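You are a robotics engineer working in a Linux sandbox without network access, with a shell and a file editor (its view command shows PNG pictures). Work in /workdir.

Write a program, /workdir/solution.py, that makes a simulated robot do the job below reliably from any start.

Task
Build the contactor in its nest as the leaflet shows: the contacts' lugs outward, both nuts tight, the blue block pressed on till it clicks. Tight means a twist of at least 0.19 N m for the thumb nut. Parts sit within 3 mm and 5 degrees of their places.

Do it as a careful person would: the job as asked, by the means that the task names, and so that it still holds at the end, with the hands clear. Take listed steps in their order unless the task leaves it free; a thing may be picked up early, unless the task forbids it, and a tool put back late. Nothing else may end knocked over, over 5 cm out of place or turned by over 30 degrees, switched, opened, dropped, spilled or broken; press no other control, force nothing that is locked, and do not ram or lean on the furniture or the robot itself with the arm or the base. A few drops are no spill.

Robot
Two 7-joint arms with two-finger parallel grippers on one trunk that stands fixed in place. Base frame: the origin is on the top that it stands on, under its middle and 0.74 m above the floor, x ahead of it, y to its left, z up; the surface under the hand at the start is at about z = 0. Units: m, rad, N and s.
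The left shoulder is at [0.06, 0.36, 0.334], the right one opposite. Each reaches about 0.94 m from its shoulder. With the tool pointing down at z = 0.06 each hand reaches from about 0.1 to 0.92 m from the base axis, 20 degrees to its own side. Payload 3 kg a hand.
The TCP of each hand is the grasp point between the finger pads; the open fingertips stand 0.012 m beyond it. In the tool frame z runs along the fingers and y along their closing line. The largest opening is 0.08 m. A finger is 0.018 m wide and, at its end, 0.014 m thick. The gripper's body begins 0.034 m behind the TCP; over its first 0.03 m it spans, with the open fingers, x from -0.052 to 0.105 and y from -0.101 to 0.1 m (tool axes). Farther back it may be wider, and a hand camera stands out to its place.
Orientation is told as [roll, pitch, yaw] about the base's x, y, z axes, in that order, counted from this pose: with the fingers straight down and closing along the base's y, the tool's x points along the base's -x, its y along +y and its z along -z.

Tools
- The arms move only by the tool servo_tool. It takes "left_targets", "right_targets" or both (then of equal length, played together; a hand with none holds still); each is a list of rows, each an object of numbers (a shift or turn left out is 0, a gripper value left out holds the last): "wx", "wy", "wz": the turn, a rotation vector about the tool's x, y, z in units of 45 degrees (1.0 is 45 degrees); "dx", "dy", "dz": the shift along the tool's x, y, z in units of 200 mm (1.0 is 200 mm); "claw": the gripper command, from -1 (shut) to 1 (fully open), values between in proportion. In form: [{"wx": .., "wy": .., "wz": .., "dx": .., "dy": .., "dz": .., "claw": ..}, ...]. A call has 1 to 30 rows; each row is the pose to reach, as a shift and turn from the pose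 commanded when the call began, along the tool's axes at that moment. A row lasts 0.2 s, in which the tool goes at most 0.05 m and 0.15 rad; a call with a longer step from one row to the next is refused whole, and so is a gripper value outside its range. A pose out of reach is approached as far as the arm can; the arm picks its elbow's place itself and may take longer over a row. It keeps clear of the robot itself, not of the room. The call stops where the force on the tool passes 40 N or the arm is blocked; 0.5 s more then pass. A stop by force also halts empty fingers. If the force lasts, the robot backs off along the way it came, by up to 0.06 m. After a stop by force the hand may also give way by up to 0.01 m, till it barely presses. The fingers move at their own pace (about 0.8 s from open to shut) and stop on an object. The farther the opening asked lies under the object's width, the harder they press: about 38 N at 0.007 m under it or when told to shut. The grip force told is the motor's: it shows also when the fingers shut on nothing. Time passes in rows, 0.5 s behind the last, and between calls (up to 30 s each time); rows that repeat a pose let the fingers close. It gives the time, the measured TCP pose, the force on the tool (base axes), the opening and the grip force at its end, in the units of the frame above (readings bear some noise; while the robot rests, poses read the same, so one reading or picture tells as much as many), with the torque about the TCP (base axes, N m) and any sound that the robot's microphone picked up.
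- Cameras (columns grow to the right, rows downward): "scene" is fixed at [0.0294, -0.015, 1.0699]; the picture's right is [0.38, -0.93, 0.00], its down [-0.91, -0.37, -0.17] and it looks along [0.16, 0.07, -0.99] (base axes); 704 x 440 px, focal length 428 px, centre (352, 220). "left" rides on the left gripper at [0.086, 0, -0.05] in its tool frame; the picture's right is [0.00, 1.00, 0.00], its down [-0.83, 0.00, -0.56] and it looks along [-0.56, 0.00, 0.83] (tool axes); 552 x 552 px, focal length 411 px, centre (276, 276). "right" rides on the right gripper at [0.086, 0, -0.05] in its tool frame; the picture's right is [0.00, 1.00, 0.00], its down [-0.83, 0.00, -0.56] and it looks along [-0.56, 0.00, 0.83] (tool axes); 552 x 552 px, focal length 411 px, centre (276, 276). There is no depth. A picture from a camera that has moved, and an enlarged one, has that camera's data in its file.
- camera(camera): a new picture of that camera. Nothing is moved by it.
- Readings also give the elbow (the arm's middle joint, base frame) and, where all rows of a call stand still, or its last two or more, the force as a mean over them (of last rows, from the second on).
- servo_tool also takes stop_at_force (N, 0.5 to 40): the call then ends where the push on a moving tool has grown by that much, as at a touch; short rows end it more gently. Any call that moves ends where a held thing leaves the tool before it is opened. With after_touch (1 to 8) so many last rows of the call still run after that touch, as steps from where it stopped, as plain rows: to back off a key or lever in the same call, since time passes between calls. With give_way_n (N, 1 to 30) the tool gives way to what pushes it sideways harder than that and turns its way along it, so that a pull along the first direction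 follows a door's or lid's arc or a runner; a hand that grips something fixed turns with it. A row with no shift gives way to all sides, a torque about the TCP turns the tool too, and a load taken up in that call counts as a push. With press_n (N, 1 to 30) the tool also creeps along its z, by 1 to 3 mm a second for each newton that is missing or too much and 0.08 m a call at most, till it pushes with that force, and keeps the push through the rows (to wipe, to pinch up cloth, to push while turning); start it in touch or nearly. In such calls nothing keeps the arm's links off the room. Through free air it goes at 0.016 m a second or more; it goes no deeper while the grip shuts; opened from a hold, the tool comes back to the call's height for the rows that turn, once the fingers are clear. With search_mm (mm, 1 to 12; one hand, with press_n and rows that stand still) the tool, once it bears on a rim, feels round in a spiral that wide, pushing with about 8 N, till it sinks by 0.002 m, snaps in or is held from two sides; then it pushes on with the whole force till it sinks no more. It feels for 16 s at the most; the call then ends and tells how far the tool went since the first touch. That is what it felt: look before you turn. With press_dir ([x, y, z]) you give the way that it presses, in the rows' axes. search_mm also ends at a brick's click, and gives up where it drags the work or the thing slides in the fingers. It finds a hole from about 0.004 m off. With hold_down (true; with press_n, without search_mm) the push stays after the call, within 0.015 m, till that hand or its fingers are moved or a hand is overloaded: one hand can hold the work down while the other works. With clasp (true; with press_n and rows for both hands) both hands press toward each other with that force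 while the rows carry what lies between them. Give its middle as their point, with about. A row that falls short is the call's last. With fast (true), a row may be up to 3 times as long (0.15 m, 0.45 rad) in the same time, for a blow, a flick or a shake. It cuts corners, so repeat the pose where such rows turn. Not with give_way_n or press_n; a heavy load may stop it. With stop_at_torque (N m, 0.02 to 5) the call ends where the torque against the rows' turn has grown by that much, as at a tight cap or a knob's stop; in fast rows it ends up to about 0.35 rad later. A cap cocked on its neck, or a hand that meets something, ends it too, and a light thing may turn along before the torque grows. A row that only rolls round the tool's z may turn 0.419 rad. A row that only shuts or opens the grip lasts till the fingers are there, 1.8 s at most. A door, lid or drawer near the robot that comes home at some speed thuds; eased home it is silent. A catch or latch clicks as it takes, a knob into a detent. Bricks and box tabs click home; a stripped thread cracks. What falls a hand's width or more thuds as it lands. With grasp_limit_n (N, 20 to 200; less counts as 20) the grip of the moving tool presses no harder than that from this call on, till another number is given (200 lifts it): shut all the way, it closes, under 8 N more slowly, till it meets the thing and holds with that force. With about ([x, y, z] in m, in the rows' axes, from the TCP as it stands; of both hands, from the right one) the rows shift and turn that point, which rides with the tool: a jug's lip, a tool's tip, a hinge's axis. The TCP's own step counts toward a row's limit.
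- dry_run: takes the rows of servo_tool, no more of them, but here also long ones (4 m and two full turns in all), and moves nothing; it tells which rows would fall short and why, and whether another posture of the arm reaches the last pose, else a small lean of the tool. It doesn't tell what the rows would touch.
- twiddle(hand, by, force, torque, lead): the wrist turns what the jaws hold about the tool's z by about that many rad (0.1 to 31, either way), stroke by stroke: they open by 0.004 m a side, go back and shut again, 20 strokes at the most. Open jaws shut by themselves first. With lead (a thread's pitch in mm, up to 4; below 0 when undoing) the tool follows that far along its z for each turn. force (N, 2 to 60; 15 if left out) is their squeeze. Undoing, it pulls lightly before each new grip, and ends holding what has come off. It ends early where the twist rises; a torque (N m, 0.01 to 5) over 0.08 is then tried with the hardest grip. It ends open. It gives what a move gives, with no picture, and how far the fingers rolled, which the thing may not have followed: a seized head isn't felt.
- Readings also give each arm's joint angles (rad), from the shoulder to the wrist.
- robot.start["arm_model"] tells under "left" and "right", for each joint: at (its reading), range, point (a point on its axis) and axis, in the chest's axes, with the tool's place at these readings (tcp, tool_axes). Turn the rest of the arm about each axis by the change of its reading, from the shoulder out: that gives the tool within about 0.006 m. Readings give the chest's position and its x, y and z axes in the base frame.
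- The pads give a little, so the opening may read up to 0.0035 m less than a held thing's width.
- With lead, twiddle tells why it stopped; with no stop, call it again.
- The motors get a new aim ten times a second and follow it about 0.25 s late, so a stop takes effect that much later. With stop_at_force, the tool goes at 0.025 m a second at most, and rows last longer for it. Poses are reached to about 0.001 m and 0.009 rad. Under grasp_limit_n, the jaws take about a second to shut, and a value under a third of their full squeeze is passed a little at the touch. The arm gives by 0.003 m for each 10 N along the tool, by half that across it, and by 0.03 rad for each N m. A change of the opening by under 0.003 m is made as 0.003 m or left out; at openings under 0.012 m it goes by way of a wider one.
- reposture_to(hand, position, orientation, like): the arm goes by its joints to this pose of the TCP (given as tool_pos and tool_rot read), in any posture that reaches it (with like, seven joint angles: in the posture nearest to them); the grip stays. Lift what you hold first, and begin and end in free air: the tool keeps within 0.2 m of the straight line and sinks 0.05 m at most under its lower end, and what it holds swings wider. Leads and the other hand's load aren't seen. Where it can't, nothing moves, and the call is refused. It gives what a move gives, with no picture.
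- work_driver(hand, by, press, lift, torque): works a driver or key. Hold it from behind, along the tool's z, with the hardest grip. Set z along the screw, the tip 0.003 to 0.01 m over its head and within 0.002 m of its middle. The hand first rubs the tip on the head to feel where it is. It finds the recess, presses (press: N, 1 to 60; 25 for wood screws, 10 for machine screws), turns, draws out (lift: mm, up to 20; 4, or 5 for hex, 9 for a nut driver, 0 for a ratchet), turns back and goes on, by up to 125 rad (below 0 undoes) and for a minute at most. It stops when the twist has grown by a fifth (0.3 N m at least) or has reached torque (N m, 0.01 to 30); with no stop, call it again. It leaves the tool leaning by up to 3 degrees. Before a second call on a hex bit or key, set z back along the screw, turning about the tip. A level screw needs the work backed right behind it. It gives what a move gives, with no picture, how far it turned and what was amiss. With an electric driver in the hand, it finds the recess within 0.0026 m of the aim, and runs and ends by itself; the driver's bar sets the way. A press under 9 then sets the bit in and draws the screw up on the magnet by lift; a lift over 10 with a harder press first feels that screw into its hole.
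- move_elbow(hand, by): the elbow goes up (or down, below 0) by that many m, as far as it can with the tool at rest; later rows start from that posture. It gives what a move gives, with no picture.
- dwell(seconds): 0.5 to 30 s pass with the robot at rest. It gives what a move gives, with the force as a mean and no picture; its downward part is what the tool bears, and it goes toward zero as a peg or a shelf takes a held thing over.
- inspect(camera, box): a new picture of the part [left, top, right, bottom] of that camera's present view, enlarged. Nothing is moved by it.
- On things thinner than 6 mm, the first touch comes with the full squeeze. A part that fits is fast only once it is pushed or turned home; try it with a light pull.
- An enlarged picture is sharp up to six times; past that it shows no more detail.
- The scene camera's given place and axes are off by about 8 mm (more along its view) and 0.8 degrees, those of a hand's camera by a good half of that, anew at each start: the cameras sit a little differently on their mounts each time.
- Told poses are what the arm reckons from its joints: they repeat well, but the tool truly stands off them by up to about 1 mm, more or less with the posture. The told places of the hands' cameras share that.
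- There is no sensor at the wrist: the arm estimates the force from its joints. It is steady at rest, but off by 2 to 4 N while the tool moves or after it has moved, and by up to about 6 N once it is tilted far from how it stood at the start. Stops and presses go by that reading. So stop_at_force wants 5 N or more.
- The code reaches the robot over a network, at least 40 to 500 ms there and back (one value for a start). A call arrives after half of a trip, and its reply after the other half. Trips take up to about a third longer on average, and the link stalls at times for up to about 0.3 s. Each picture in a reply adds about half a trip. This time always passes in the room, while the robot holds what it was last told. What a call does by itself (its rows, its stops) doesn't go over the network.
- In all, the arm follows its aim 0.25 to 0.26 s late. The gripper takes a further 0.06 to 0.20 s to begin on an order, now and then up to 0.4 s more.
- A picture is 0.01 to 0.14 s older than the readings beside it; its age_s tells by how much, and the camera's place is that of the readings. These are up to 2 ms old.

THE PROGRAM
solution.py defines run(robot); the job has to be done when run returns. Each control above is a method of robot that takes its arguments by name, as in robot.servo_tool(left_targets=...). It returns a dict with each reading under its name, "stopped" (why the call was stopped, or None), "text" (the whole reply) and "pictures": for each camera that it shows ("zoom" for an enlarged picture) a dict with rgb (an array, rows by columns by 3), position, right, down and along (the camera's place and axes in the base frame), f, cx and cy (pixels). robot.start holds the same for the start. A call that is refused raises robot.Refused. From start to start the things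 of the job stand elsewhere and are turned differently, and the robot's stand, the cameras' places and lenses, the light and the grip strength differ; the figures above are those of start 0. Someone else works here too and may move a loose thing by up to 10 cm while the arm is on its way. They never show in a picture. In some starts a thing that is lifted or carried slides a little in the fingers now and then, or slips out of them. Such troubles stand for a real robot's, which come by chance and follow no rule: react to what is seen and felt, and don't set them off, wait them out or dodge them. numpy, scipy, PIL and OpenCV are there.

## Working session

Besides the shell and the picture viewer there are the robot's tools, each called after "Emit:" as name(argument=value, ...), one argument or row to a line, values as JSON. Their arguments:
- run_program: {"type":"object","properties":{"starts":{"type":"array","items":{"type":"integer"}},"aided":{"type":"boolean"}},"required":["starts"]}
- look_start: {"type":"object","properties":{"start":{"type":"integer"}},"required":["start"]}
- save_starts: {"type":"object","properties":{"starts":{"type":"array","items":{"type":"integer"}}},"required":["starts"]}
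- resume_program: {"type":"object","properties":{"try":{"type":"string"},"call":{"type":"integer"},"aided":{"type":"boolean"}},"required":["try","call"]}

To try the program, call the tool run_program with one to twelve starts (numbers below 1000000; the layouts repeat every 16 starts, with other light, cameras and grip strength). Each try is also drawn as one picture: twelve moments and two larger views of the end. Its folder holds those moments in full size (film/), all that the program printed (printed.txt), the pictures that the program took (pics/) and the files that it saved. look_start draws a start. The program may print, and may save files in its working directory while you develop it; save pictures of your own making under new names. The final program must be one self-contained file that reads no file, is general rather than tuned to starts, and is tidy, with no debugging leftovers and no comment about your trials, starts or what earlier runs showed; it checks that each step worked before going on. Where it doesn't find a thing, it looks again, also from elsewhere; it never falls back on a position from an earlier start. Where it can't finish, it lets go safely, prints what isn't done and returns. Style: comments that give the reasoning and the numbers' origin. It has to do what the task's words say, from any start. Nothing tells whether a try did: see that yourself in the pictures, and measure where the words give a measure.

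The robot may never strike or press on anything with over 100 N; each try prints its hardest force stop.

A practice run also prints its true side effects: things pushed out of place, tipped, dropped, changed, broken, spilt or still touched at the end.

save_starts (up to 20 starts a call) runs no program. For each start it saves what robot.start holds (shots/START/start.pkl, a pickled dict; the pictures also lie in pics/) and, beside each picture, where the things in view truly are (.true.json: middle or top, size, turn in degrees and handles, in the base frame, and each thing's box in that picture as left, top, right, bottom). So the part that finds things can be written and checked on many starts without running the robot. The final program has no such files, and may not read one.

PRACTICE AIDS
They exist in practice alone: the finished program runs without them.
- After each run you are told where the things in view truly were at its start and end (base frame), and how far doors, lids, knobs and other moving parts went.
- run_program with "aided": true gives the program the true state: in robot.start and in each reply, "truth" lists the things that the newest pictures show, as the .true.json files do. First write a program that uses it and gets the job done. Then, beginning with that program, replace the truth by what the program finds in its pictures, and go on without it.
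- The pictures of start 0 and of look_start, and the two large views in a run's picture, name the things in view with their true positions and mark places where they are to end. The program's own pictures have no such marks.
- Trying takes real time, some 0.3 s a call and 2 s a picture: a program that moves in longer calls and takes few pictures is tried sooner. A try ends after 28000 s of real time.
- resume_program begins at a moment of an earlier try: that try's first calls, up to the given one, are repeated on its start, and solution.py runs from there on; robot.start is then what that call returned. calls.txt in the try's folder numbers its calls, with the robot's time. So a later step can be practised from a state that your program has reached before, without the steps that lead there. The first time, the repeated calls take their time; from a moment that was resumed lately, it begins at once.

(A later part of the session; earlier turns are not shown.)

```bash
cd /workdir && wc -l src/* && cat dev/build.sh && cat src/10_geometry* src/20_models* src/25_shapes*
```

```text
  101 src/10_geometry.py
  218 src/20_models.py
   51 src/25_shapes.py
  230 src/30_vision.py
  207 src/40_finding.py
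  203 src/50_arm.py
   91 src/60_room.py
  176 src/70_plan.py
  197 src/80_bench.py
  505 src/90_job.py
 1979 total
#!/bin/bash
# usage: build.sh [extra dev file appended]
cd /workdir
cat src/*.py > build/core.py
cat build/core.py "$@" > solution.py
python3 -m py_compile solution.py && wc -l solution.py
"""Builds the contactor in its nest, in the leaflet's order.

The hand cameras do all the looking.  Every thing has a small solid model, and
the model's edges are fitted to the pictures: to find a part on the mat, to see
how it lies in the fingers, to see where its seat is, and to check that it sits.
Parts that cannot be taken straight to their seat (too near an arm's foot, the
leaflet or the frame, or too far off) are first fetched to a free spot.

Poses are 4 x 4 matrices in metres.  Models and grips are written in millimetres.
"""
import itertools
from collections import Counter, namedtuple
from contextlib import suppress
from functools import cached_property, lru_cache

import cv2
import numpy as np
from scipy.optimize import least_squares
from scipy.spatial.transform import Rotation

MM = 0.001
DEG = np.pi / 180
BOTH = (-1, 1)
inv = np.linalg.inv
norm = np.linalg.norm


class Trouble(Exception):
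    """A step did not work; the text says what was seen or felt."""


class DeadEnd(Trouble):
    """A step did not work, and cannot be begun anew."""


# ---------------------------------------------------------------- geometry

def turn(x=0.0, y=0.0, z=0.0):
    return Rotation.from_rotvec([x, y, z]).as_matrix()


def pose(place=(0, 0, 0), axes=np.eye(3)):
    T = np.eye(4)
    T[:3, :3], T[:3, 3] = axes, place
    return T


def flat(x=0.0, y=0.0, z=0.0, yaw=0.0):
    return pose((x, y, z), turn(z=yaw))


def twist(step):
    """The pose made of a shift and a rotation vector, six numbers in all."""
    return pose(step[:3], turn(*step[3:]))


def untwist(T):
    return np.r_[T[:3, 3], Rotation.from_matrix(T[:3, :3]).as_rotvec()]


def carry(T, points):
    return np.asarray(points) @ T[:3, :3].T + T[:3, 3]


def unit(v):
    return v / np.maximum(norm(v, axis=-1, keepdims=True), 1e-12)


def wrap(angle, period=2 * np.pi):
    return (angle + period / 2) % period - period / 2


def yaw_of(T):
    return np.arctan2(T[1, 0], T[0, 0])


def tilt_of(T):
    return np.arccos(np.clip(T[2, 2], -1, 1))


def raised(T, height):
    return flat(z=height) @ T


def lattice(*steps):
    """The poses made of all combinations of these shifts (mm) and turns (degrees), along and about x, y and z."""
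    values = np.array(list(itertools.product(*(np.atleast_1d(step) for step in steps)))) * np.repeat([MM, DEG], 3)
    poses = np.tile(np.eye(4), (len(values), 1, 1))
    poses[:, :3, :3], poses[:, :3, 3] = Rotation.from_rotvec(values[:, 3:]).as_matrix(), values[:, :3]
    return poses


def span(count, stride):
    return np.arange(-int(count), count + 1) * stride


def spread(*values):
    """Standard deviations of a pose: three in mm, then three in degrees."""
    return np.array(values, float) * np.repeat([MM, DEG], 3)


# ------------------------------------------------------------ solid models
# A model is a list of pieces.  A piece may have a convex body ("corners" and
# "planes"), sharp "edges", and "wires": centre lines with a radius, whose
# outline depends on where they are seen from.

def prism(low, high):
    low, high = np.array(low, float) * MM, np.array(high, float) * MM
    sides = unit(np.cross(np.roll(low, -1, 0) - low, high - low))
    planes = np.vstack([np.c_[sides, (sides * low).sum(1)],
                        [0, 0, -1, -low[0, 2]], [0, 0, 1, high[0, 2]]])
    edges = [np.stack([rim, np.roll(rim, -1, 0)], 1) for rim in (low, high)]
    return {"planes": planes, "corners": np.vstack([low, high]),
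            "edges": np.concatenate(edges + [np.stack([low, high], 1)])}


def box(x, y, length, width, z0, z1, top=None):
    """An upright box about (x, y); top gives its upper size where it tapers."""
    def rim(a, b, z):
        return [(x + i * a / 2, y + j * b / 2, z) for i, j in ((1, -1), (1, 1), (-1, 1), (-1, -1))]
    return prism(rim(length, width, z0), rim(*(top or (length, width)), z1))


def circle(x, y, diameter, z, count):
    angles = np.arange(count) * 2 * np.pi / count
    return np.c_[x + diameter / 2 * np.cos(angles), y + diameter / 2 * np.sin(angles), np.full(count, z)]


def hoop(x, y, diameter, z, wire=0.0):
    """A level circle: the rim of a bore or, with a wire radius, a turn of a spring."""
    count = max(12, int(1.5 * diameter))
    rim = circle(x, y, diameter / np.cos(np.pi / count), z, count) * MM
    return {"wires": [(a, b, wire * MM) for a, b in zip(rim, np.roll(rim, -1, 0))]}


def rod(x, y, diameter, z0, z1):
    body = prism(circle(x, y, diameter, z0, 8), circle(x, y, diameter, z1, 8))
    axis = np.array([(x, y, z0), (x, y, z1)]) * MM
    return {"planes": body["planes"], "corners": body["corners"], "wires": [(*axis, diameter / 2 * MM)]}


def pin(x, y, z0, z1):
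    """Pins and studs are all 5 mm thick and taper to 3 mm at the tip."""
    return [rod(x, y, 5, z0, z1 - 2), hoop(x, y, 5, z0), hoop(x, y, 3, z1)]


def square_ring(outer, inner, z0, z1):
    middle, wall = (outer + inner) / 4, (outer - inner) / 2
    return ([box(s * middle, 0, wall, outer, z0, z1) for s in BOTH]
            + [box(0, s * middle, inner, wall, z0, z1) for s in BOTH])


class Shape:
    """A model, with points strewn along all of its edges."""

    def __init__(self, pieces, spacing=1.5):
        bodies = [p for p in pieces if "planes" in p]
        most = max(len(p["planes"]) for p in bodies)
        self.planes = np.array([np.resize(p["planes"], (most, 4)) for p in bodies])
        self.hulls = [p["corners"] for p in bodies]
        self.low, self.high = np.vstack(self.hulls).min(0), np.vstack(self.hulls).max(0)
        self.middle = (self.low + self.high) / 2

        def strew(a, b, radius=0.0):
            count = max(1, int(norm(b - a) / (spacing * MM)))
            points = a + np.outer((np.arange(count) + 0.5) / count, b - a)
            return np.c_[points, np.tile(np.r_[unit(b - a), radius], (count, 1))]

        marks = [strew(a, b, s * radius) for p in pieces for a, b, radius in p.get("wires", ())
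                 for s in (BOTH if radius else (1,))]
        for a, b in (edge for p in pieces for edge in p.get("edges", ())):
            # Where pieces join flush there is no edge: two or all four of the
            # quarters round the line are then filled.
            line = strew(a, b)
            u = unit(np.cross(b - a, (1, 0, 0) if abs(line[0, 5]) > 0.7 else (0, 0, 1)))
            v = np.cross(line[0, 3:6], u)
            filled = sum(self.holds(line[:, :3] + 0.25 * MM * (i * u + j * v)) for i in BOTH for j in BOTH)
            marks.append(line[(filled < 2) | (filled == 3)])
        marks = np.vstack(marks)
        self.points, self.tangents, self.radii = marks[:, :3], marks[:, 3:6], marks[:, 6:]

    def holds(self, points):
        return ((self.planes[..., :3] @ points.T - self.planes[..., 3:]).max(1) < 0).any(0).astype(int)

    def near(self, point, margin):
        return bool(((point > self.low - margin) & (point < self.high + margin)).all())

    def outline(self, eye):
        return self.points + self.radii * unit(np.cross(self.tangents, self.points - eye))

    def hides(self, points, eye):
        """Which points have this body between them and the eye (shrunk a little, to spare its own edges)."""
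        rays = unit(points - eye)
        near = norm(np.cross(rays, self.middle - eye), axis=1) < norm(self.high - self.low) / 2
        gap = self.planes[..., 3:] - 0.15 * MM - self.planes[..., :3] @ points[near].T
        rate = self.planes[..., :3] @ (eye - points[near]).T
        cut = gap / np.where(abs(rate) < 1e-12, 1e-12, rate)
        enter = np.where(rate <= -1e-12, cut, 0).max(1)
        leave = np.where(rate > -1e-12, cut, 1).min(1)
        hidden = np.zeros(len(points), bool)
        hidden[near] = (enter < leave).any(0)
        return hidden


# All sizes below were measured in hand-camera pictures taken from several sides.
# Each model has its origin under its middle, on the face that it stands on.

def frame_model():
    """The magnet frame as it stands in the nest, 6 mm over the mat; x runs from wall to wall."""
    pieces = [box(0, 0, 132, 89.8, 6, 12), box(0, 0, 18, 18, 12, 44), box(0, 0, 18, 18, 44, 46, (16, 16))]
    for s in BOTH:
        pieces += [box(s * 55.05, 0, 21.9, 89.8, 12, 50), box(s * 58.35, 0, 15.3, 89.8, 50, 66),
                   box(0, s * 43.1, 88.2, 3.6, 12, 21.8), box(s * 37, 0, 7.8, 17.8, 12, 45.9)]
        pieces += pin(s * 58, 0, 66, 119.6)
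        for t in BOTH:
            pieces += [box(s * 47.4, t * 27.8, 6.6, 34.2, 50, 66)] + pin(s * 58, t * 30, 66, 74)
    return pieces


def nest_model():
    pieces = [box(0, 0, 184, 110, 0, 6)]
    for s, t in itertools.product(BOTH, BOTH):
        pieces += [box(s * 70.5, t * 42.5, 8, 22, 6, 18), box(s * 59, t * 49.5, 15, 8, 6, 18)]
    return pieces


def coil_model():
    return square_ring(42, 19.4, 0, 2.5) + square_ring(37.8, 19.4, 2.5, 25.4) + square_ring(42, 19.4, 25.4, 27.9)


def spring_model():
    # The body is what a mask of the mat shows of it; the turns hide too little to matter.
    body = prism(circle(0, 0, 31.6, 0, 16), circle(0, 0, 31.6, 14, 16))
    return [{"planes": body["planes"] * (1, 1, 1, 0), "corners": body["corners"]},
            *(hoop(0, 0, 29, z, 1.3) for z in (1.3, 7, 12.7))]


def carrier_model():
    pieces = [box(0, 0, 81.8, 19.6, 0, 7), box(0, 0, 100, 19.9, 7, 12.2)]
    for x in (-30, 0, 30):
        pieces += [box(x, 0, 13.8, 17.8, 12.2, 28.4), box(x, 0, 5, 13.9, 28.4, 37.5),
                   box(x, 0, 5, 13.9, 37.5, 39.9, (3.1, 12))]
    return pieces


def rail_model():
    pieces = [box(0, 0, 131.9, 25.9, 0, 9.9)]
    for s in BOTH:
        pieces += [hoop(s * 58, 0, 6.1, 9.9), box(s * 15, 0, 6.3, 25.6, 9.9, 13.9),
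                   box(s * 43.1, 0, 2.5, 25.6, 9.9, 13.9)]
    return pieces + [piece for x in (-30, 0, 30) for piece in pin(x, 0, 9.9, 22)]


def contact_model():
    """The origin is in the bore; the lug stands at -y, the silver pad lies at +y."""
    return [box(0, -1, 20.8, 33.9, 0, 2.9), box(0, -16.5, 20.8, 2.9, 2.9, 18.9),
            hoop(0, 0, 6.4, 2.9), hoop(0, 10, 8, 3.2)]


def bridge_model():
    return ([box(s * 5.5, 0, 4.8, 45.8, 0, 2.9) for s in BOTH] + [box(0, s * 15.3, 6.2, 15.2, 0, 2.9) for s in BOTH]
            + [box(s * 7.03, 0, 1.74, 45.8, 2.9, 10.9) for s in BOTH])


def chute_model():
    pieces = [box(0, 0, 132, 49.9, 26.2, 31.9), box(0, 0, 22, 12, 31.9, 38.5)]
    for s in BOTH:
        pieces += [box(s * 56.55, 0, 18.9, 49.9, 0, 26.2), box(s * 15, 0, 2.9, 49.8, 7, 26.2),
                   hoop(s * 58, 0, 6.4, 31.9)]
    return pieces


def nut_model():
    body = prism(circle(0, 0, 24.4, 4, 16), circle(0, 0, 24.4, 14, 16))
    return [{**rod(0, 0, 24.4, 4, 14), "planes": body["planes"], "corners": body["corners"]}, rod(0, 0, 12, 0, 4),
            hoop(0, 0, 24.4, 4), hoop(0, 0, 24.4, 14), hoop(0, 0, 5.6, 14)]


def block_model():
    """Four screws on top, and underneath the pocket that takes the chute's head."""
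    pieces = [box(0, 0, 39.8, 32, 0, 26.2), {"wires": [(a, b, 0) for a, b in box(0, 0, 22.8, 12.8, 0, 7)["edges"][:4]]}]
    return pieces + [hoop(s * 11, t * 9, diameter, z) for s in BOTH for t in BOTH
                     for diameter, z in ((8.6, 26.2), (5.4, 28.2))]


def skin(pieces, spacing):
    """Points all over the faces of box-like pieces."""
    points = []
    for low, high in (piece["corners"].reshape(2, 4, 3) for piece in pieces):
        sizes = norm([high[1] - high[0], high[2] - high[1], high[0] - low[0]], axis=1)
        shares = np.array(list(itertools.product(*(np.linspace(0, 1, int(s / spacing / MM) + 2) for s in sizes))))
        u, v, w = shares[(shares % 1 == 0).any(1)].T[..., None]
        below, above = (rim[0] + u * (rim[1] - rim[0]) + v * (rim[2] - rim[1]) for rim in (low, high))
        points.append(below + w * (above - below))
    return np.vstack(points)


def leaflet_model():
    """A tent board; x runs along its ridge."""
    return [box(0, 0, 416, 180, 0, 265, (416, 2))]


def finger_model(opening, extra=0.0):
    """Both fingers in the hand's frame: origin at the TCP, z up the hand, x toward the camera."""
    def rim(side, width, thickness, z):
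        near, far = opening / 2, opening / 2 + thickness + extra
        ends = (near, far, far, near) if side > 0 else (-far, -near, -near, -far)
        return [(i * (width / 2 + extra), y, z) for i, y in zip((1, 1, -1, -1), ends)]
    return [prism(rim(s, *low), rim(s, *high)) for s in BOTH
            for low, high in (((18, 14.5, -12), (22, 26, 21)), ((22, 26, 21), (22, 26, 34)))]


def palm_model():
    """The gripper's body, its cable box, the camera with its bracket, and the flange."""
    return [box(0, 0, 40, 200, 34, 50, (54, 204)), box(0, 0, 54, 204, 50, 105), box(-41, 0, 22, 28, 44, 83),
            box(44, 0, 34, 20, 76, 100), box(70, 0, 18, 20, 68, 90), box(93, 0, 30, 28, 49, 84),
            box(0, 0, 84, 84, 105, 135), box(0, 0, 110, 110, 135, 250)]


SHAPES = {"frame": Shape(frame_model(), 2.5), "nest": Shape(nest_model(), 3),
          "stand": Shape(frame_model() + nest_model(), 3), "leaflet": Shape(leaflet_model(), 5),
          "coil": Shape(coil_model()), "spring": Shape(spring_model()), "carrier": Shape(carrier_model()),
          "rail": Shape(rail_model()), "contact": Shape(contact_model(), 1), "bridge": Shape(bridge_model(), 1),
          "chute": Shape(chute_model()), "nut": Shape(nut_model(), 1), "block": Shape(block_model())}

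# The turn after which a thing looks the same again, in degrees; round things have none.
PERIODS = {"stand": 180, "leaflet": 180, "coil": 90, "spring": 0, "carrier": 180, "rail": 180,
           "contact": 360, "bridge": 180, "chute": 180, "nut": 0, "block": 180}

# Typical colours, as log(red / green) and log(blue / green).
TINTS = {"stand": (0.02, -0.03), "coil": (0.1, -0.2), "spring": (-0.05, -0.03), "carrier": (1.0, -0.05),
         "rail": (0.02, -0.03), "contact": (0.5, -0.35), "bridge": (0.55, -0.35), "chute": (0.05, -0.12),
         "nut": (0.25, -0.85), "block": (-0.3, 0.35)}



# A part that has fallen lies turned about its x or its y axis.  For each such axis: the angles at
# which it can rest (degrees), a point where it can be pinched along that axis, and its width there.
X, Y = np.eye(3)[:2]
FALLS = {
    "coil": [(X, (90,), (0, 0, 14), 40)],
    "spring": [(X, (90,), (0, 0, 7), 31.6)],
    "carrier": [(X, (90,), (0, 0, 25), 73.8)],
    "rail": [(X, (90,), (0, 0, 26), 65)],
    "contact": [(X, (90, 207), (0, -12, 5), 20.8), (Y, (90,), (0, -16.5, 14), 2.9), (-Y, (90,), (0, -16.5, 14), 2.9)],
    "bridge": [(Y, (90, 180), (0, 0, 5), 45.8), (X, (90,), (0, 0, 5), 15.8)],
    "chute": [(X, (90,), (0, 0, 44), 22)],
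    "nut": [(X, (90, 180), (0, 0, 9), 24.4)],
    "block": [(X, (90, 180), (0, 0, 13), 39.8), (Y, (90,), (0, 0, 13), 32)],
}
# T is the part's pose over its spot on the mat; a turn back about the axis leads to the rest numbered back.
Rest = namedtuple("Rest", "T axis point width back")


def grounded(kind, axes):
    """The pose of a part that is turned like this, with its middle over the origin and its lowest corner on the mat."""
    shape = SHAPES[kind]
    return pose((*-axes[:2] @ shape.middle, -(np.vstack(shape.hulls) @ axes[2]).min()), axes)


@lru_cache(None)
def rests(kind):
    """The ways in which a thing can lie on the mat; number 0 is upright."""
    found = [Rest(np.eye(4), None, None, None, 0)]
    for axis, angles, point, width in FALLS.get(kind, ()):
        for i, angle in enumerate(angles):
            T = grounded(kind, turn(*axis * angle * DEG))
            found.append(Rest(T, axis, carry(T, np.array(point) * MM) / MM, width, len(found) - 1 if i else 0))
    return found
```

```bash
cd /workdir && cat src/30_vision* src/40_finding*
```

```text
# ---------------------------------------------------------- fitting models

class Thing:
    """A model at a pose.  An imprint tells for each edge point how far beside it (pixels),
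    and how clearly, an earlier picture from the same side showed its edge."""

    def __init__(self, kind, T, imprint=None, shape=None):
        self.kind, self.T, self.imprint, self.shape = kind, T, imprint, shape or SHAPES[kind]

    def corners(self):
        return carry(self.T, np.vstack(self.shape.hulls))

    def top(self):
        return self.corners()[:, 2].max()

    def perched(self):
        """Whether it lies on the assembly, and not on the mat."""
        return self.corners()[:, 2].min() > 8 * MM

    def rest(self):
        return int(np.argmax([rest.T[2, :3] @ self.T[2, :3] for rest in rests(self.kind)]))

    def freedom(self, slide, rise, spin):
        """The spread of its pose as it lies on the mat: it may slide and spin, but hardly rise or tilt."""
        up = abs(self.T[2, :3])
        spin *= bool(PERIODS[self.kind] or up[2] < 0.9)
        return spread(*(slide + (rise - slide) * up), *(spin * up))


class View:
    """A picture, the camera's pose as told, and (T) its pose as best known."""

    def __init__(self, picture, mount=np.eye(4)):
        axes = np.array([picture["right"], picture["down"], picture["along"]]).T
        self.told = pose(picture["position"], Rotation.from_matrix(axes).as_matrix())
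        self.T = self.told @ mount
        self.rgb, self.f = picture["rgb"], picture["f"]
        self.centre = np.array([picture["cx"], picture["cy"]]) - 0.5
        self.size = np.array(self.rgb.shape[1::-1])
        self.fingers = []
        # The root lifts the edges of the black frame; the blur calms the grain.
        self.image = cv2.GaussianBlur(np.sqrt(self.rgb.astype(np.float32) / 255), (0, 0), 0.9)

    @cached_property
    def tint(self):
        rgb = cv2.GaussianBlur(self.rgb.astype(np.float32), (0, 0), 1) + 6
        return np.log(rgb[..., ::2] / rgb[..., 1:2])

    @cached_property
    def grain(self):
        """The edges' directions, as doubled angles, so that it does not matter which side is the brighter."""
        dx, dy = (cv2.Sobel(self.image, cv2.CV_32F, *order, scale=0.25) for order in ((1, 0), (0, 1)))
        field = np.dstack([(dx * dx - dy * dy).sum(2), (2 * dx * dy).sum(2)])
        return field / ((dx * dx + dy * dy).sum(2, keepdims=True) + 0.04 ** 2)

    @cached_property
    def solid(self):
        """1 where the picture does not show the mat.  Shade and glare pale its green, but keep the hue."""
        green = (self.tint[..., 0] < -0.12) & (abs(self.tint[..., 1] + 0.05) < 0.2)
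        mat = np.median(self.tint[green], 0) if green.any() else np.array([-0.25, -0.05])
        depth, hue = self.tint @ mat / (mat @ mat), self.tint @ (mat[1], -mat[0]) / norm(mat)
        odd = np.float32(np.hypot((depth - 1) / 0.55, hue / 0.14))
        # A strong colour bleeds onto the mat beside it: there the outline is taken at half its strength.
        bled = (odd < 0.45 * cv2.dilate(odd, disc(3))) & (cv2.erode(odd, disc(3)) < 1)
        mask = np.uint8((odd > 1) & ~bled)
        # Bores, and the spring's inside, count as part of the thing round them.
        mask = cv2.morphologyEx(mask, cv2.MORPH_CLOSE, np.ones((3, 3), np.uint8))
        for outline in cv2.findContours(mask, cv2.RETR_LIST, cv2.CHAIN_APPROX_SIMPLE)[0]:
            if cv2.contourArea(outline) < (0.035 * self.scale(self.ground(outline.mean((0, 1))))) ** 2:
                cv2.drawContours(mask, [outline], 0, 1, cv2.FILLED)
        return mask

    def project(self, points):
        local = carry(inv(self.T), points)
        return local[..., :2] / np.maximum(local[..., 2:], 1e-3) * self.f + self.centre

    def inside(self, pixels, border=0):
        return ((pixels >= border) & (pixels <= self.size - 1 - border)).all(-1)

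    def ground(self, pixels, height=0.0):
        """Where the rays through these pixels meet a level plane."""
        local = (np.asarray(pixels, float) - self.centre) / self.f
        rays = np.concatenate([local, np.ones_like(local[..., :1])], -1) @ self.T[:3, :3].T
        return self.T[:3, 3] + rays * (height - self.T[2, 3]) / np.minimum(rays[..., 2:], -1e-3)

    def scale(self, point):
        """Pixels per metre at that point."""
        return self.f / norm(point - self.T[:3, 3])

    def visible(self, thing, others):
        """The numbers of the thing's edge points that nothing hides."""
        eye = self.T[:3, 3]
        points = carry(thing.T, thing.shape.outline(carry(inv(thing.T), eye)))
        keep = np.flatnonzero(self.inside(self.project(points), 4) & (thing.imprint is None or thing.imprint[:, 1] > 0.7))
        for other in dict.fromkeys([thing, *self.fingers, *others]):
            back = inv(other.T)
            keep = keep[~other.shape.hides(carry(back, points[keep]), carry(back, eye))]
        return keep

    def measure(self, thing, keep, reach):
        """Edge points in the model's frame, their pixels and normals, and what seek finds within reach (mm)."""
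        points = thing.shape.outline(carry(inv(thing.T), self.T[:3, 3]))[keep]
        pixels = self.project(carry(thing.T, points))
        along = unit(self.project(carry(thing.T, points + 1e-4 * thing.shape.tangents[keep])) - pixels)
        normals = np.c_[-along[:, 1], along[:, 0]]
        beside = 0 if thing.imprint is None else thing.imprint[keep, :1]
        reach = max(2.0, reach * MM * self.scale(carry(thing.T, thing.shape.middle)))
        return points, pixels, normals, *self.seek(pixels + beside * normals, normals, reach)

    def seek(self, pixels, normals, reach):
        """Looks along each normal for a colour step: gives its offset and its clearness (0 to 1)."""
        steps = np.arange(-int(reach) - 2, int(reach) + 3)
        lines = pixels[:, None] + steps[:, None] * normals[:, None]
        along = np.c_[normals[:, 1], -normals[:, 0]][:, None]
        colours = sum(cv2.remap(self.image, (lines + k * along).astype(np.float32), None, cv2.INTER_LINEAR,
                                borderMode=cv2.BORDER_REPLICATE) for k in (-3, -1, 1, 3)) / 4
        slope = norm(colours[:, 2:] - colours[:, :-2], axis=2)
        before, peak, after, steps = slope[:, :-2], slope[:, 1:-1], slope[:, 2:], steps[2:-2]
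        # Near steps are preferred to strong ones, as a part shows many parallel edges.
        merit = ((peak >= before) & (peak > after)) * peak / (peak + 0.06) * np.exp(-(steps / (0.85 * reach)) ** 2)
        best = np.arange(len(pixels)), merit.argmax(1)
        before, peak, after = before[best], peak[best], after[best]
        fraction = np.clip(0.5 * (before - after) / np.minimum(before - 2 * peak + after, -1e-9), -0.5, 0.5)
        return steps[best[1]] + fraction, (merit[best] > 0) * np.clip((peak - 0.012) / 0.03, 0, 1)


def fit(views, things, others=(), reaches=(2, 1.2, 0.7, 0.5), view_spread=None, mount_spread=None):
    """Moves things, and cameras too, till the models' edges lie on the pictures' edges.

    things maps each thing to how far it may be from where it is thought to be (None: it is known).
    With view_spread each camera pose is corrected, with mount_spread all of them alike as well.
    reaches are the widths of the search, in mm, round by round.  others only hide edges.
    Gives the mount's correction.
    """
    movers = list(things) + list(views)
    spreads = list(things.values()) + [view_spread] * len(views) + [mount_spread]
    prior = np.concatenate([np.full(6, 1e-8) if s is None else np.maximum(s, 1e-8) for s in spreads]) ** -2
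    first = [mover.T for mover in movers]
    state = np.zeros(len(prior))
    for number, reach in enumerate(reaches):
        if number % 3 == 0:
            shown = {(view, thing): view.visible(thing, [*things, *others]) for view in views for thing in things}
        rows, misses, weights, softness = [], [], [], []
        for (view, thing), keep in shown.items():
            if len(keep) == 0:
                continue
            points, pixels, normals, offsets, clearness = view.measure(thing, keep, reach)
            scale = view.scale(carry(thing.T, points.mean(0)))
            # An edge in the picture spans a plane with the camera; the point has to lie in it.
            planes = unit(np.c_[normals, -(((pixels - view.centre) * normals).sum(1) + offsets) / view.f])
            relative = inv(view.T) @ thing.T
            seen, own = carry(relative, points), planes @ relative[:3, :3]
            row = np.zeros((len(keep), len(movers) + 1, 6))
            row[:, movers.index(thing)] = np.c_[own, np.cross(points, own)]
            row[:, movers.index(view)] = row[:, -1] = -np.c_[planes, np.cross(seen, planes)]
            rows.append(row.reshape(len(keep), -1))
            misses.append((planes * seen).sum(1))
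            # Bevels blur an edge by about 0.3 mm, and no edge is better than a pixel.
            weights.append(clearness / max(0.3 * MM, 1 / scale) ** 2)
            softness.append(np.full(len(keep), max(0.35 * reach * MM, 0.7 / scale)))
        if not rows:
            break
        rows, misses, weights, softness = (np.concatenate(v) for v in (rows, misses, weights, softness))
        step = np.zeros(len(state))
        for _ in range(5):
            robust = weights / (1 + ((misses + rows @ step) / softness) ** 2)
            step = -np.linalg.solve(rows.T @ (robust[:, None] * rows) + np.diag(prior),
                                    rows.T @ (robust * misses) + prior * state)
        state += step
        for i, mover in enumerate(movers):
            mount = twist(state[-6:]) if mover in views else np.eye(4)
            mover.T = first[i] @ mount @ twist(state[6 * i:6 * i + 6])
    return twist(state[-6:])


def borne_out(view, thing, others):
    """For each visible edge point of a thing, how clearly the picture shows an edge just there (0 to 1)."""
    keep = view.visible(thing, others)
    if len(keep) == 0:
        return np.zeros(0)
    *_, offsets, clearness = view.measure(thing, keep, 0.7)
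    near = max(1.0, 0.35 * MM * view.scale(carry(thing.T, thing.shape.middle))) if thing.imprint is None else 0.7
    return clearness * (abs(offsets) < near)


def support(view, thing, others=()):
    """The share of a thing's visible edges that the picture bears out: some 0.8 at the true pose, 0.3 at a false one."""
    marks = borne_out(view, thing, others)
    return float(marks.mean()) if len(marks) >= 12 else 0.0


def imprint_of(view, thing, others):
    keep, imprint = view.visible(thing, others), np.zeros((len(thing.shape.points), 2))
    if len(keep):
        *_, offsets, clearness = view.measure(thing, keep, 0.7)
        imprint[keep] = np.c_[offsets, clearness * (abs(offsets) < 2)]
    return imprint


def scan(view, thing, poses, others, blur):
    """Rates many poses of a thing at once, by how well edges in the picture run along the model's."""
    keep = view.visible(thing, others)
    if len(keep) == 0:
        return np.zeros(len(poses))
    keep = keep[::max(1, len(keep) // 400)]
    field = cv2.GaussianBlur(view.grain, (0, 0), max(0.7, blur * MM * view.scale(thing.T[:3, 3])))
    poses = inv(view.T) @ np.array(poses)
    points = thing.shape.outline(carry(inv(thing.T), view.T[:3, 3]))[keep]
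    ends = [(points + k * thing.shape.tangents[keep]) @ poses[:, :3, :3].transpose(0, 2, 1) + poses[:, None, :3, 3]
            for k in (0, 1e-4)]
    pixels, ahead = (e[..., :2] / e[..., 2:] * view.f + view.centre for e in ends)
    along = unit(ahead - pixels)
    found = cv2.remap(field, pixels.astype(np.float32), None, cv2.INTER_LINEAR)
    return (found[..., 0] * (along[..., 1] ** 2 - along[..., 0] ** 2)
            - found[..., 1] * 2 * along[..., 0] * along[..., 1]).mean(1)


def best_fit(view, thing, poses, freedom, others, blur, count=5):
    """Fits a thing from where it is and from the most promising of many poses; gives the best support and pose.

    One fit alone may latch on to the wrong one of several parallel edges.  blur is half the poses' spacing, in mm.
    """
    rated = []
    for T in [thing.T, *poses[np.argsort(-scan(view, thing, poses, others, blur))[:count]]]:
        trial = Thing(thing.kind, T, thing.imprint)
        fit([view], {trial: freedom}, others, np.array([2, 1.4, 1, 0.7, 0.5, 0.4]) * blur)
        rated.append((support(view, trial, others), trial.T))
    return max(rated, key=rating_of)


# ---------------------------------------------------------- finding things

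def rating_of(pair):
    return pair[0]


def fill(canvas, outlines, value=1):
    for pixels in outlines:
        corners = np.round(np.clip(pixels, -2e4, 2e4) * 16).astype(np.int32)
        cv2.fillConvexPoly(canvas, cv2.convexHull(corners), value, shift=4)
    return canvas


def disc(radius):
    return cv2.getStructuringElement(cv2.MORPH_ELLIPSE, (2 * radius + 1, 2 * radius + 1))


def silhouette(view, things):
    hulls = (carry(thing.T, hull) for thing in things for hull in thing.shape.hulls)
    ahead = [hull for hull in hulls if carry(inv(view.T), hull)[:, 2].max() > 0]
    return fill(np.zeros(view.solid.shape, np.uint8), [view.project(hull) for hull in ahead])


def stencil(outlines, rim):
    """A silhouette and the band round it, and where their picture begins."""
    everything = np.vstack(outlines)
    corner = np.floor(everything.min(0)).astype(int) - rim - 1
    size = np.ceil(everything.max(0)).astype(int) + rim + 2 - corner
    inner = fill(np.zeros(size[::-1], np.uint8), [pixels - corner for pixels in outlines])
    cv2.drawContours(inner, cv2.findContours(inner, cv2.RETR_EXTERNAL, cv2.CHAIN_APPROX_SIMPLE)[0], -1, 1, cv2.FILLED)
    return inner, cv2.dilate(inner, disc(rim)) - inner, corner


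def best_match(signs, inner, band):
    match = cv2.matchTemplate(signs, np.float32(inner / inner.sum() - band / band.sum()) / 2, cv2.TM_CCORR)
    _, score, _, place = cv2.minMaxLoc(match)
    return score, np.array(place)


def window(image, corner, size):
    """A cut-out that may reach over the picture's border, where it is zero."""
    return cv2.warpAffine(image, np.c_[np.eye(2), -corner], tuple(int(n) for n in size), flags=cv2.INTER_NEAREST)


def evidence(view, known):
    """+1 where something unknown stands, -1 on bare mat, 0 where known things are in the way."""
    signs = 2 * view.solid.astype(np.float32) - 1
    signs[(cv2.dilate(silhouette(view, [*known, *view.fingers]), disc(3)) > 0) & (signs > 0)] = 0
    return signs


def likeness(view, thing, signs):
    """How well a thing fills its silhouette, how bare the mat is round it, and how true its colour is."""
    outlines = [view.project(carry(thing.T, hull)) for hull in thing.shape.hulls]
    if not view.inside(np.vstack(outlines)).any():
        return 0.0, 0.0, 0.0
    inner, band, corner = stencil(outlines, max(2, int(4 * MM * view.scale(thing.T[:3, 3]))))
    cut, tint = (window(image, corner, inner.shape[::-1]) for image in (signs, view.tint))
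    mine = (inner > 0) & (cut > 0)
    if not mine.any():
        return cut[inner > 0].mean(), 0.0, 0.0
    # Glare washes a colour out, so the strong colours get the wider tolerance.
    wanted = np.array(TINTS[thing.kind])
    miss = norm(np.median(tint[mine], 0) - wanted) / (0.3 + 0.8 * norm(wanted))
    return cut[inner > 0].mean(), -cut[band > 0].mean(), np.exp(-miss ** 4)


def guesses(view, signs, blob, kind, rest):
    """The poses of a thing, lying on the mat like rest, whose silhouettes match a blob best."""
    shape = SHAPES[kind]
    middle = carry(rest, shape.middle)
    pixel, area = blob.mean(0), len(blob)
    spot = view.ground(pixel, middle[2])
    shrink = min(1.0, 45 / area ** 0.5)
    small = cv2.resize(signs, None, fx=shrink, fy=shrink, interpolation=cv2.INTER_AREA)
    play = int(np.ptp(blob, axis=0).max() * shrink * 0.4) + 2
    period = PERIODS[kind] if abs(rest[2, 2]) > 0.95 else 360
    yaws, found = np.arange(0, max(period, 1), 7.5) * DEG, []
    for yaw in yaws:
        T = flat(*spot, yaw) @ pose(-middle) @ rest
        outlines = [(view.project(carry(T, hull)) + 0.5) * shrink - 0.5 for hull in shape.hulls]
        if not 0.12 < cv2.contourArea(cv2.convexHull(np.vstack(outlines).astype(np.float32))) / area / shrink ** 2 < 3:
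            found.append((-1, T))
            continue
        inner, band, corner = stencil(outlines, 3)
        cut = window(small, corner - play, np.array(inner.shape[::-1]) + 2 * play)
        score, place = best_match(cut, inner, band)
        found.append((score, pose(view.ground(pixel + (place - play) / shrink, middle[2]) - spot) @ T))
    scores = np.array([score for score, _ in found])
    peaks = (scores >= np.roll(scores, 1)) & (scores >= np.roll(scores, -1)) & (scores > max(0.55, scores.max() - 0.1))
    return [found[i][1] for i in np.argsort(-scores) if peaks[i]][:4]


def settle(view, thing, others, play=2):
    """Fits a thing that lies on the mat, within play steps of 1.5 mm; it may turn, but hardly rise or tilt."""
    blur, freedom = max(0.75, 0.8 / (MM * view.scale(thing.T[:3, 3]))), thing.freedom(3, 0.1, 5)
    steps, place = span(play, 2 * blur), pose(thing.T[:3, 3])
    poses = place @ lattice(steps, steps, 0, 0, 0, span(freedom[3:].any(), 3)) @ inv(place) @ thing.T
    sureness, thing.T = best_fit(view, thing, poses, freedom, others, blur, play - 1)
    return sureness


def rate(view, thing, signs, others):
    """Fits a thing that lies on the mat.  Gives its rating by silhouette, colour and edges, and its merit.

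    The rating favours a face with few edges; the merit counts the edges that are borne out, against those that are not.
    """
    sureness = settle(view, thing, others)
    filled, bare, colour = likeness(view, thing, signs)
    outline = (filled + bare) / 2 * colour
    merit = outline ** 2 * (sureness - 0.35) * len(view.visible(thing, others)) * (0.8 if thing.rest() else 1)
    return outline * sureness ** 0.5, merit


def find(view, kinds, known, fallen=()):
    """The things of these kinds that a picture shows beside the known ones, each with its rating.

    Kinds named in fallen may lie any way up.
    """
    signs, found = evidence(view, known), []
    count, labels = cv2.connectedComponents(cv2.morphologyEx(np.uint8(signs > 0), cv2.MORPH_OPEN, disc(2)))
    choice = [(kind, rest.T) for kind in kinds for rest in rests(kind)[:None if kind in fallen else 1]]
    for label in range(1, count):
        for _ in range(3):      # things that overlap in the picture make one blob
            blob = np.argwhere((labels == label) & (signs > 0))[:, ::-1]
            if len(blob) < 100:
                break
            scale = MM * view.scale(view.ground(blob.mean(0)))
            things = [Thing(kind, T) for kind, rest in choice if scale > 0.6 and 150 < len(blob) / scale ** 2 < 70000
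                      for T in guesses(view, signs, blob, kind, rest)]
            rated = [(*rate(view, thing, signs, known), thing) for thing in things if likeness(view, thing, signs)[2] > 0.3]
            rating, merit, best = max(rated, key=rating_of, default=(0, 0, None))
            if rating < 0.3:
                break
            rivals = [(more, thing) for less, more, thing in rated
                      if less > 0.8 * rating and thing.kind == best.kind and thing.rest() != best.rest()]
            found.append((rating, max([(merit, best), *rivals], key=rating_of)[1]))
            signs = evidence(view, [*known, *(thing for _, thing in found)])
    return found


def follow(view, part, others):
    """Follows a held part by its imprint, as the camera rides with the fingers.  Gives the support.

    Between the pads a part can slide and swing about the closing line, and turn a little about the hand's axis.
    """
    hand = view.fingers[0].T
    inside, pads = inv(hand) @ part.T, hand @ flat(z=-8 * MM)
    freedom = np.kron(np.eye(2), abs(inside[:3, :3].T)) @ spread(2, 0.6, 2, 0.6, 2, 1.4)
    freedom[5] *= bool(PERIODS[part.kind])
    fit([view], {part: 0.15 * freedom}, others, (0.7, 0.5, 0.3, 0.2))
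    sureness, trial = support(view, part, others), Thing(part.kind, part.T, part.imprint)
    if sureness < 0.55:     # of a part that slid, only the edges along the slide stay put
        # A wider search would offer the edges of like parts beneath.
        for count, stride in ((3, 1.4), (3, 0.5)):
            slips = lattice(span(count, stride), 0, span(count, stride), 0, span(4, 2 * stride), span(2, 2 * stride))
            best, trial.T = best_fit(view, trial, pads @ slips @ inv(pads) @ trial.T, freedom, others, stride / 2, 10)
        if best > sureness + 0.15:
            sureness, part.T = best, trial.T
    return sureness


def sighted(view, thing, others=()):
    """Where a big thing shows in a picture whose camera may be up to 18 mm off; gives the support too."""
    poses = view.T @ lattice(span(9, 2), span(9, 2), span(1, 10), 0, 0, 0) @ inv(view.T) @ thing.T
    return best_fit(view, thing, poses, spread(4, 4, 4, 0.5, 0.5, 1), others, 1.3)


def calibrated(views, stand):
    """Corrects views of the stand, and its pose; gives the camera mount's correction and the poorest view's support."""
    corners = np.array(list(itertools.product(*zip(stand.shape.low, stand.shape.high))))
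    sightings = [(view, view.project(carry(T, corners))) for view in views for sure, T in [sighted(view, stand)] if sure > 0.4]
    if len(sightings) < 2:
        return np.eye(4), 0.0
    # The mounts are told to be off by some 5 mm (more along the view) and half a degree; each pose, by under 1 mm.
    mount_spread, stand_spread = spread(5, 5, 8, 0.5, 0.5, 0.5), spread(10, 10, 0, 0, 0, 3)

    def misses(values):
        mount, T = twist(values[:6] * mount_spread), stand.T @ twist(values[6:] * stand_spread)
        return np.concatenate([values] + [(view.project(carry(view.T @ inv(view.T @ mount) @ T, corners)) - pixels).ravel() / 2
                                          for view, pixels in sightings])

    values = least_squares(misses, np.zeros(12), loss="soft_l1").x
    mount, stand.T = twist(values[:6] * mount_spread), stand.T @ twist(values[6:] * stand_spread)
    for view in views:
        view.T = view.T @ mount
    mount = mount @ fit(views, {stand: stand_spread}, (), (2, 1.5, 1.2, 1, 0.7, 0.5),
                        spread(0.4, 0.4, 0.4, 0.04, 0.04, 0.04), mount_spread)
    return mount, min(support(view, stand) for view in views)


def find_leaflet(views):
    """The leaflet faces the robot, and its foot is a patch of the mat that no view shows bare."""
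    cell, first = 3 * MM, np.array([0.3, -0.8])
    x, y = np.meshgrid(first[0] + cell * np.arange(220), first[1] + cell * np.arange(534))
    seen = np.array([cv2.remap(evidence(view, []), np.float32(view.project(np.dstack([x, y, 0 * x]))), None,
                               cv2.INTER_NEAREST) for view in views])
    signs = np.where(seen.min(0) < 0, -1, seen.max(0))
    found = []
    for yaw in np.arange(60, 121, 2) * DEG:
        inner, band, corner = stencil([carry(flat(yaw=yaw), SHAPES["leaflet"].hulls[0])[:, :2] / cell], 5)
        score, place = best_match(signs, inner, band)
        found.append((score, flat(*(first + (place - corner) * cell), 0, yaw)))
    score, T = max(found, key=rating_of)
    return Thing("leaflet", T) if score > 0.25 else None
```

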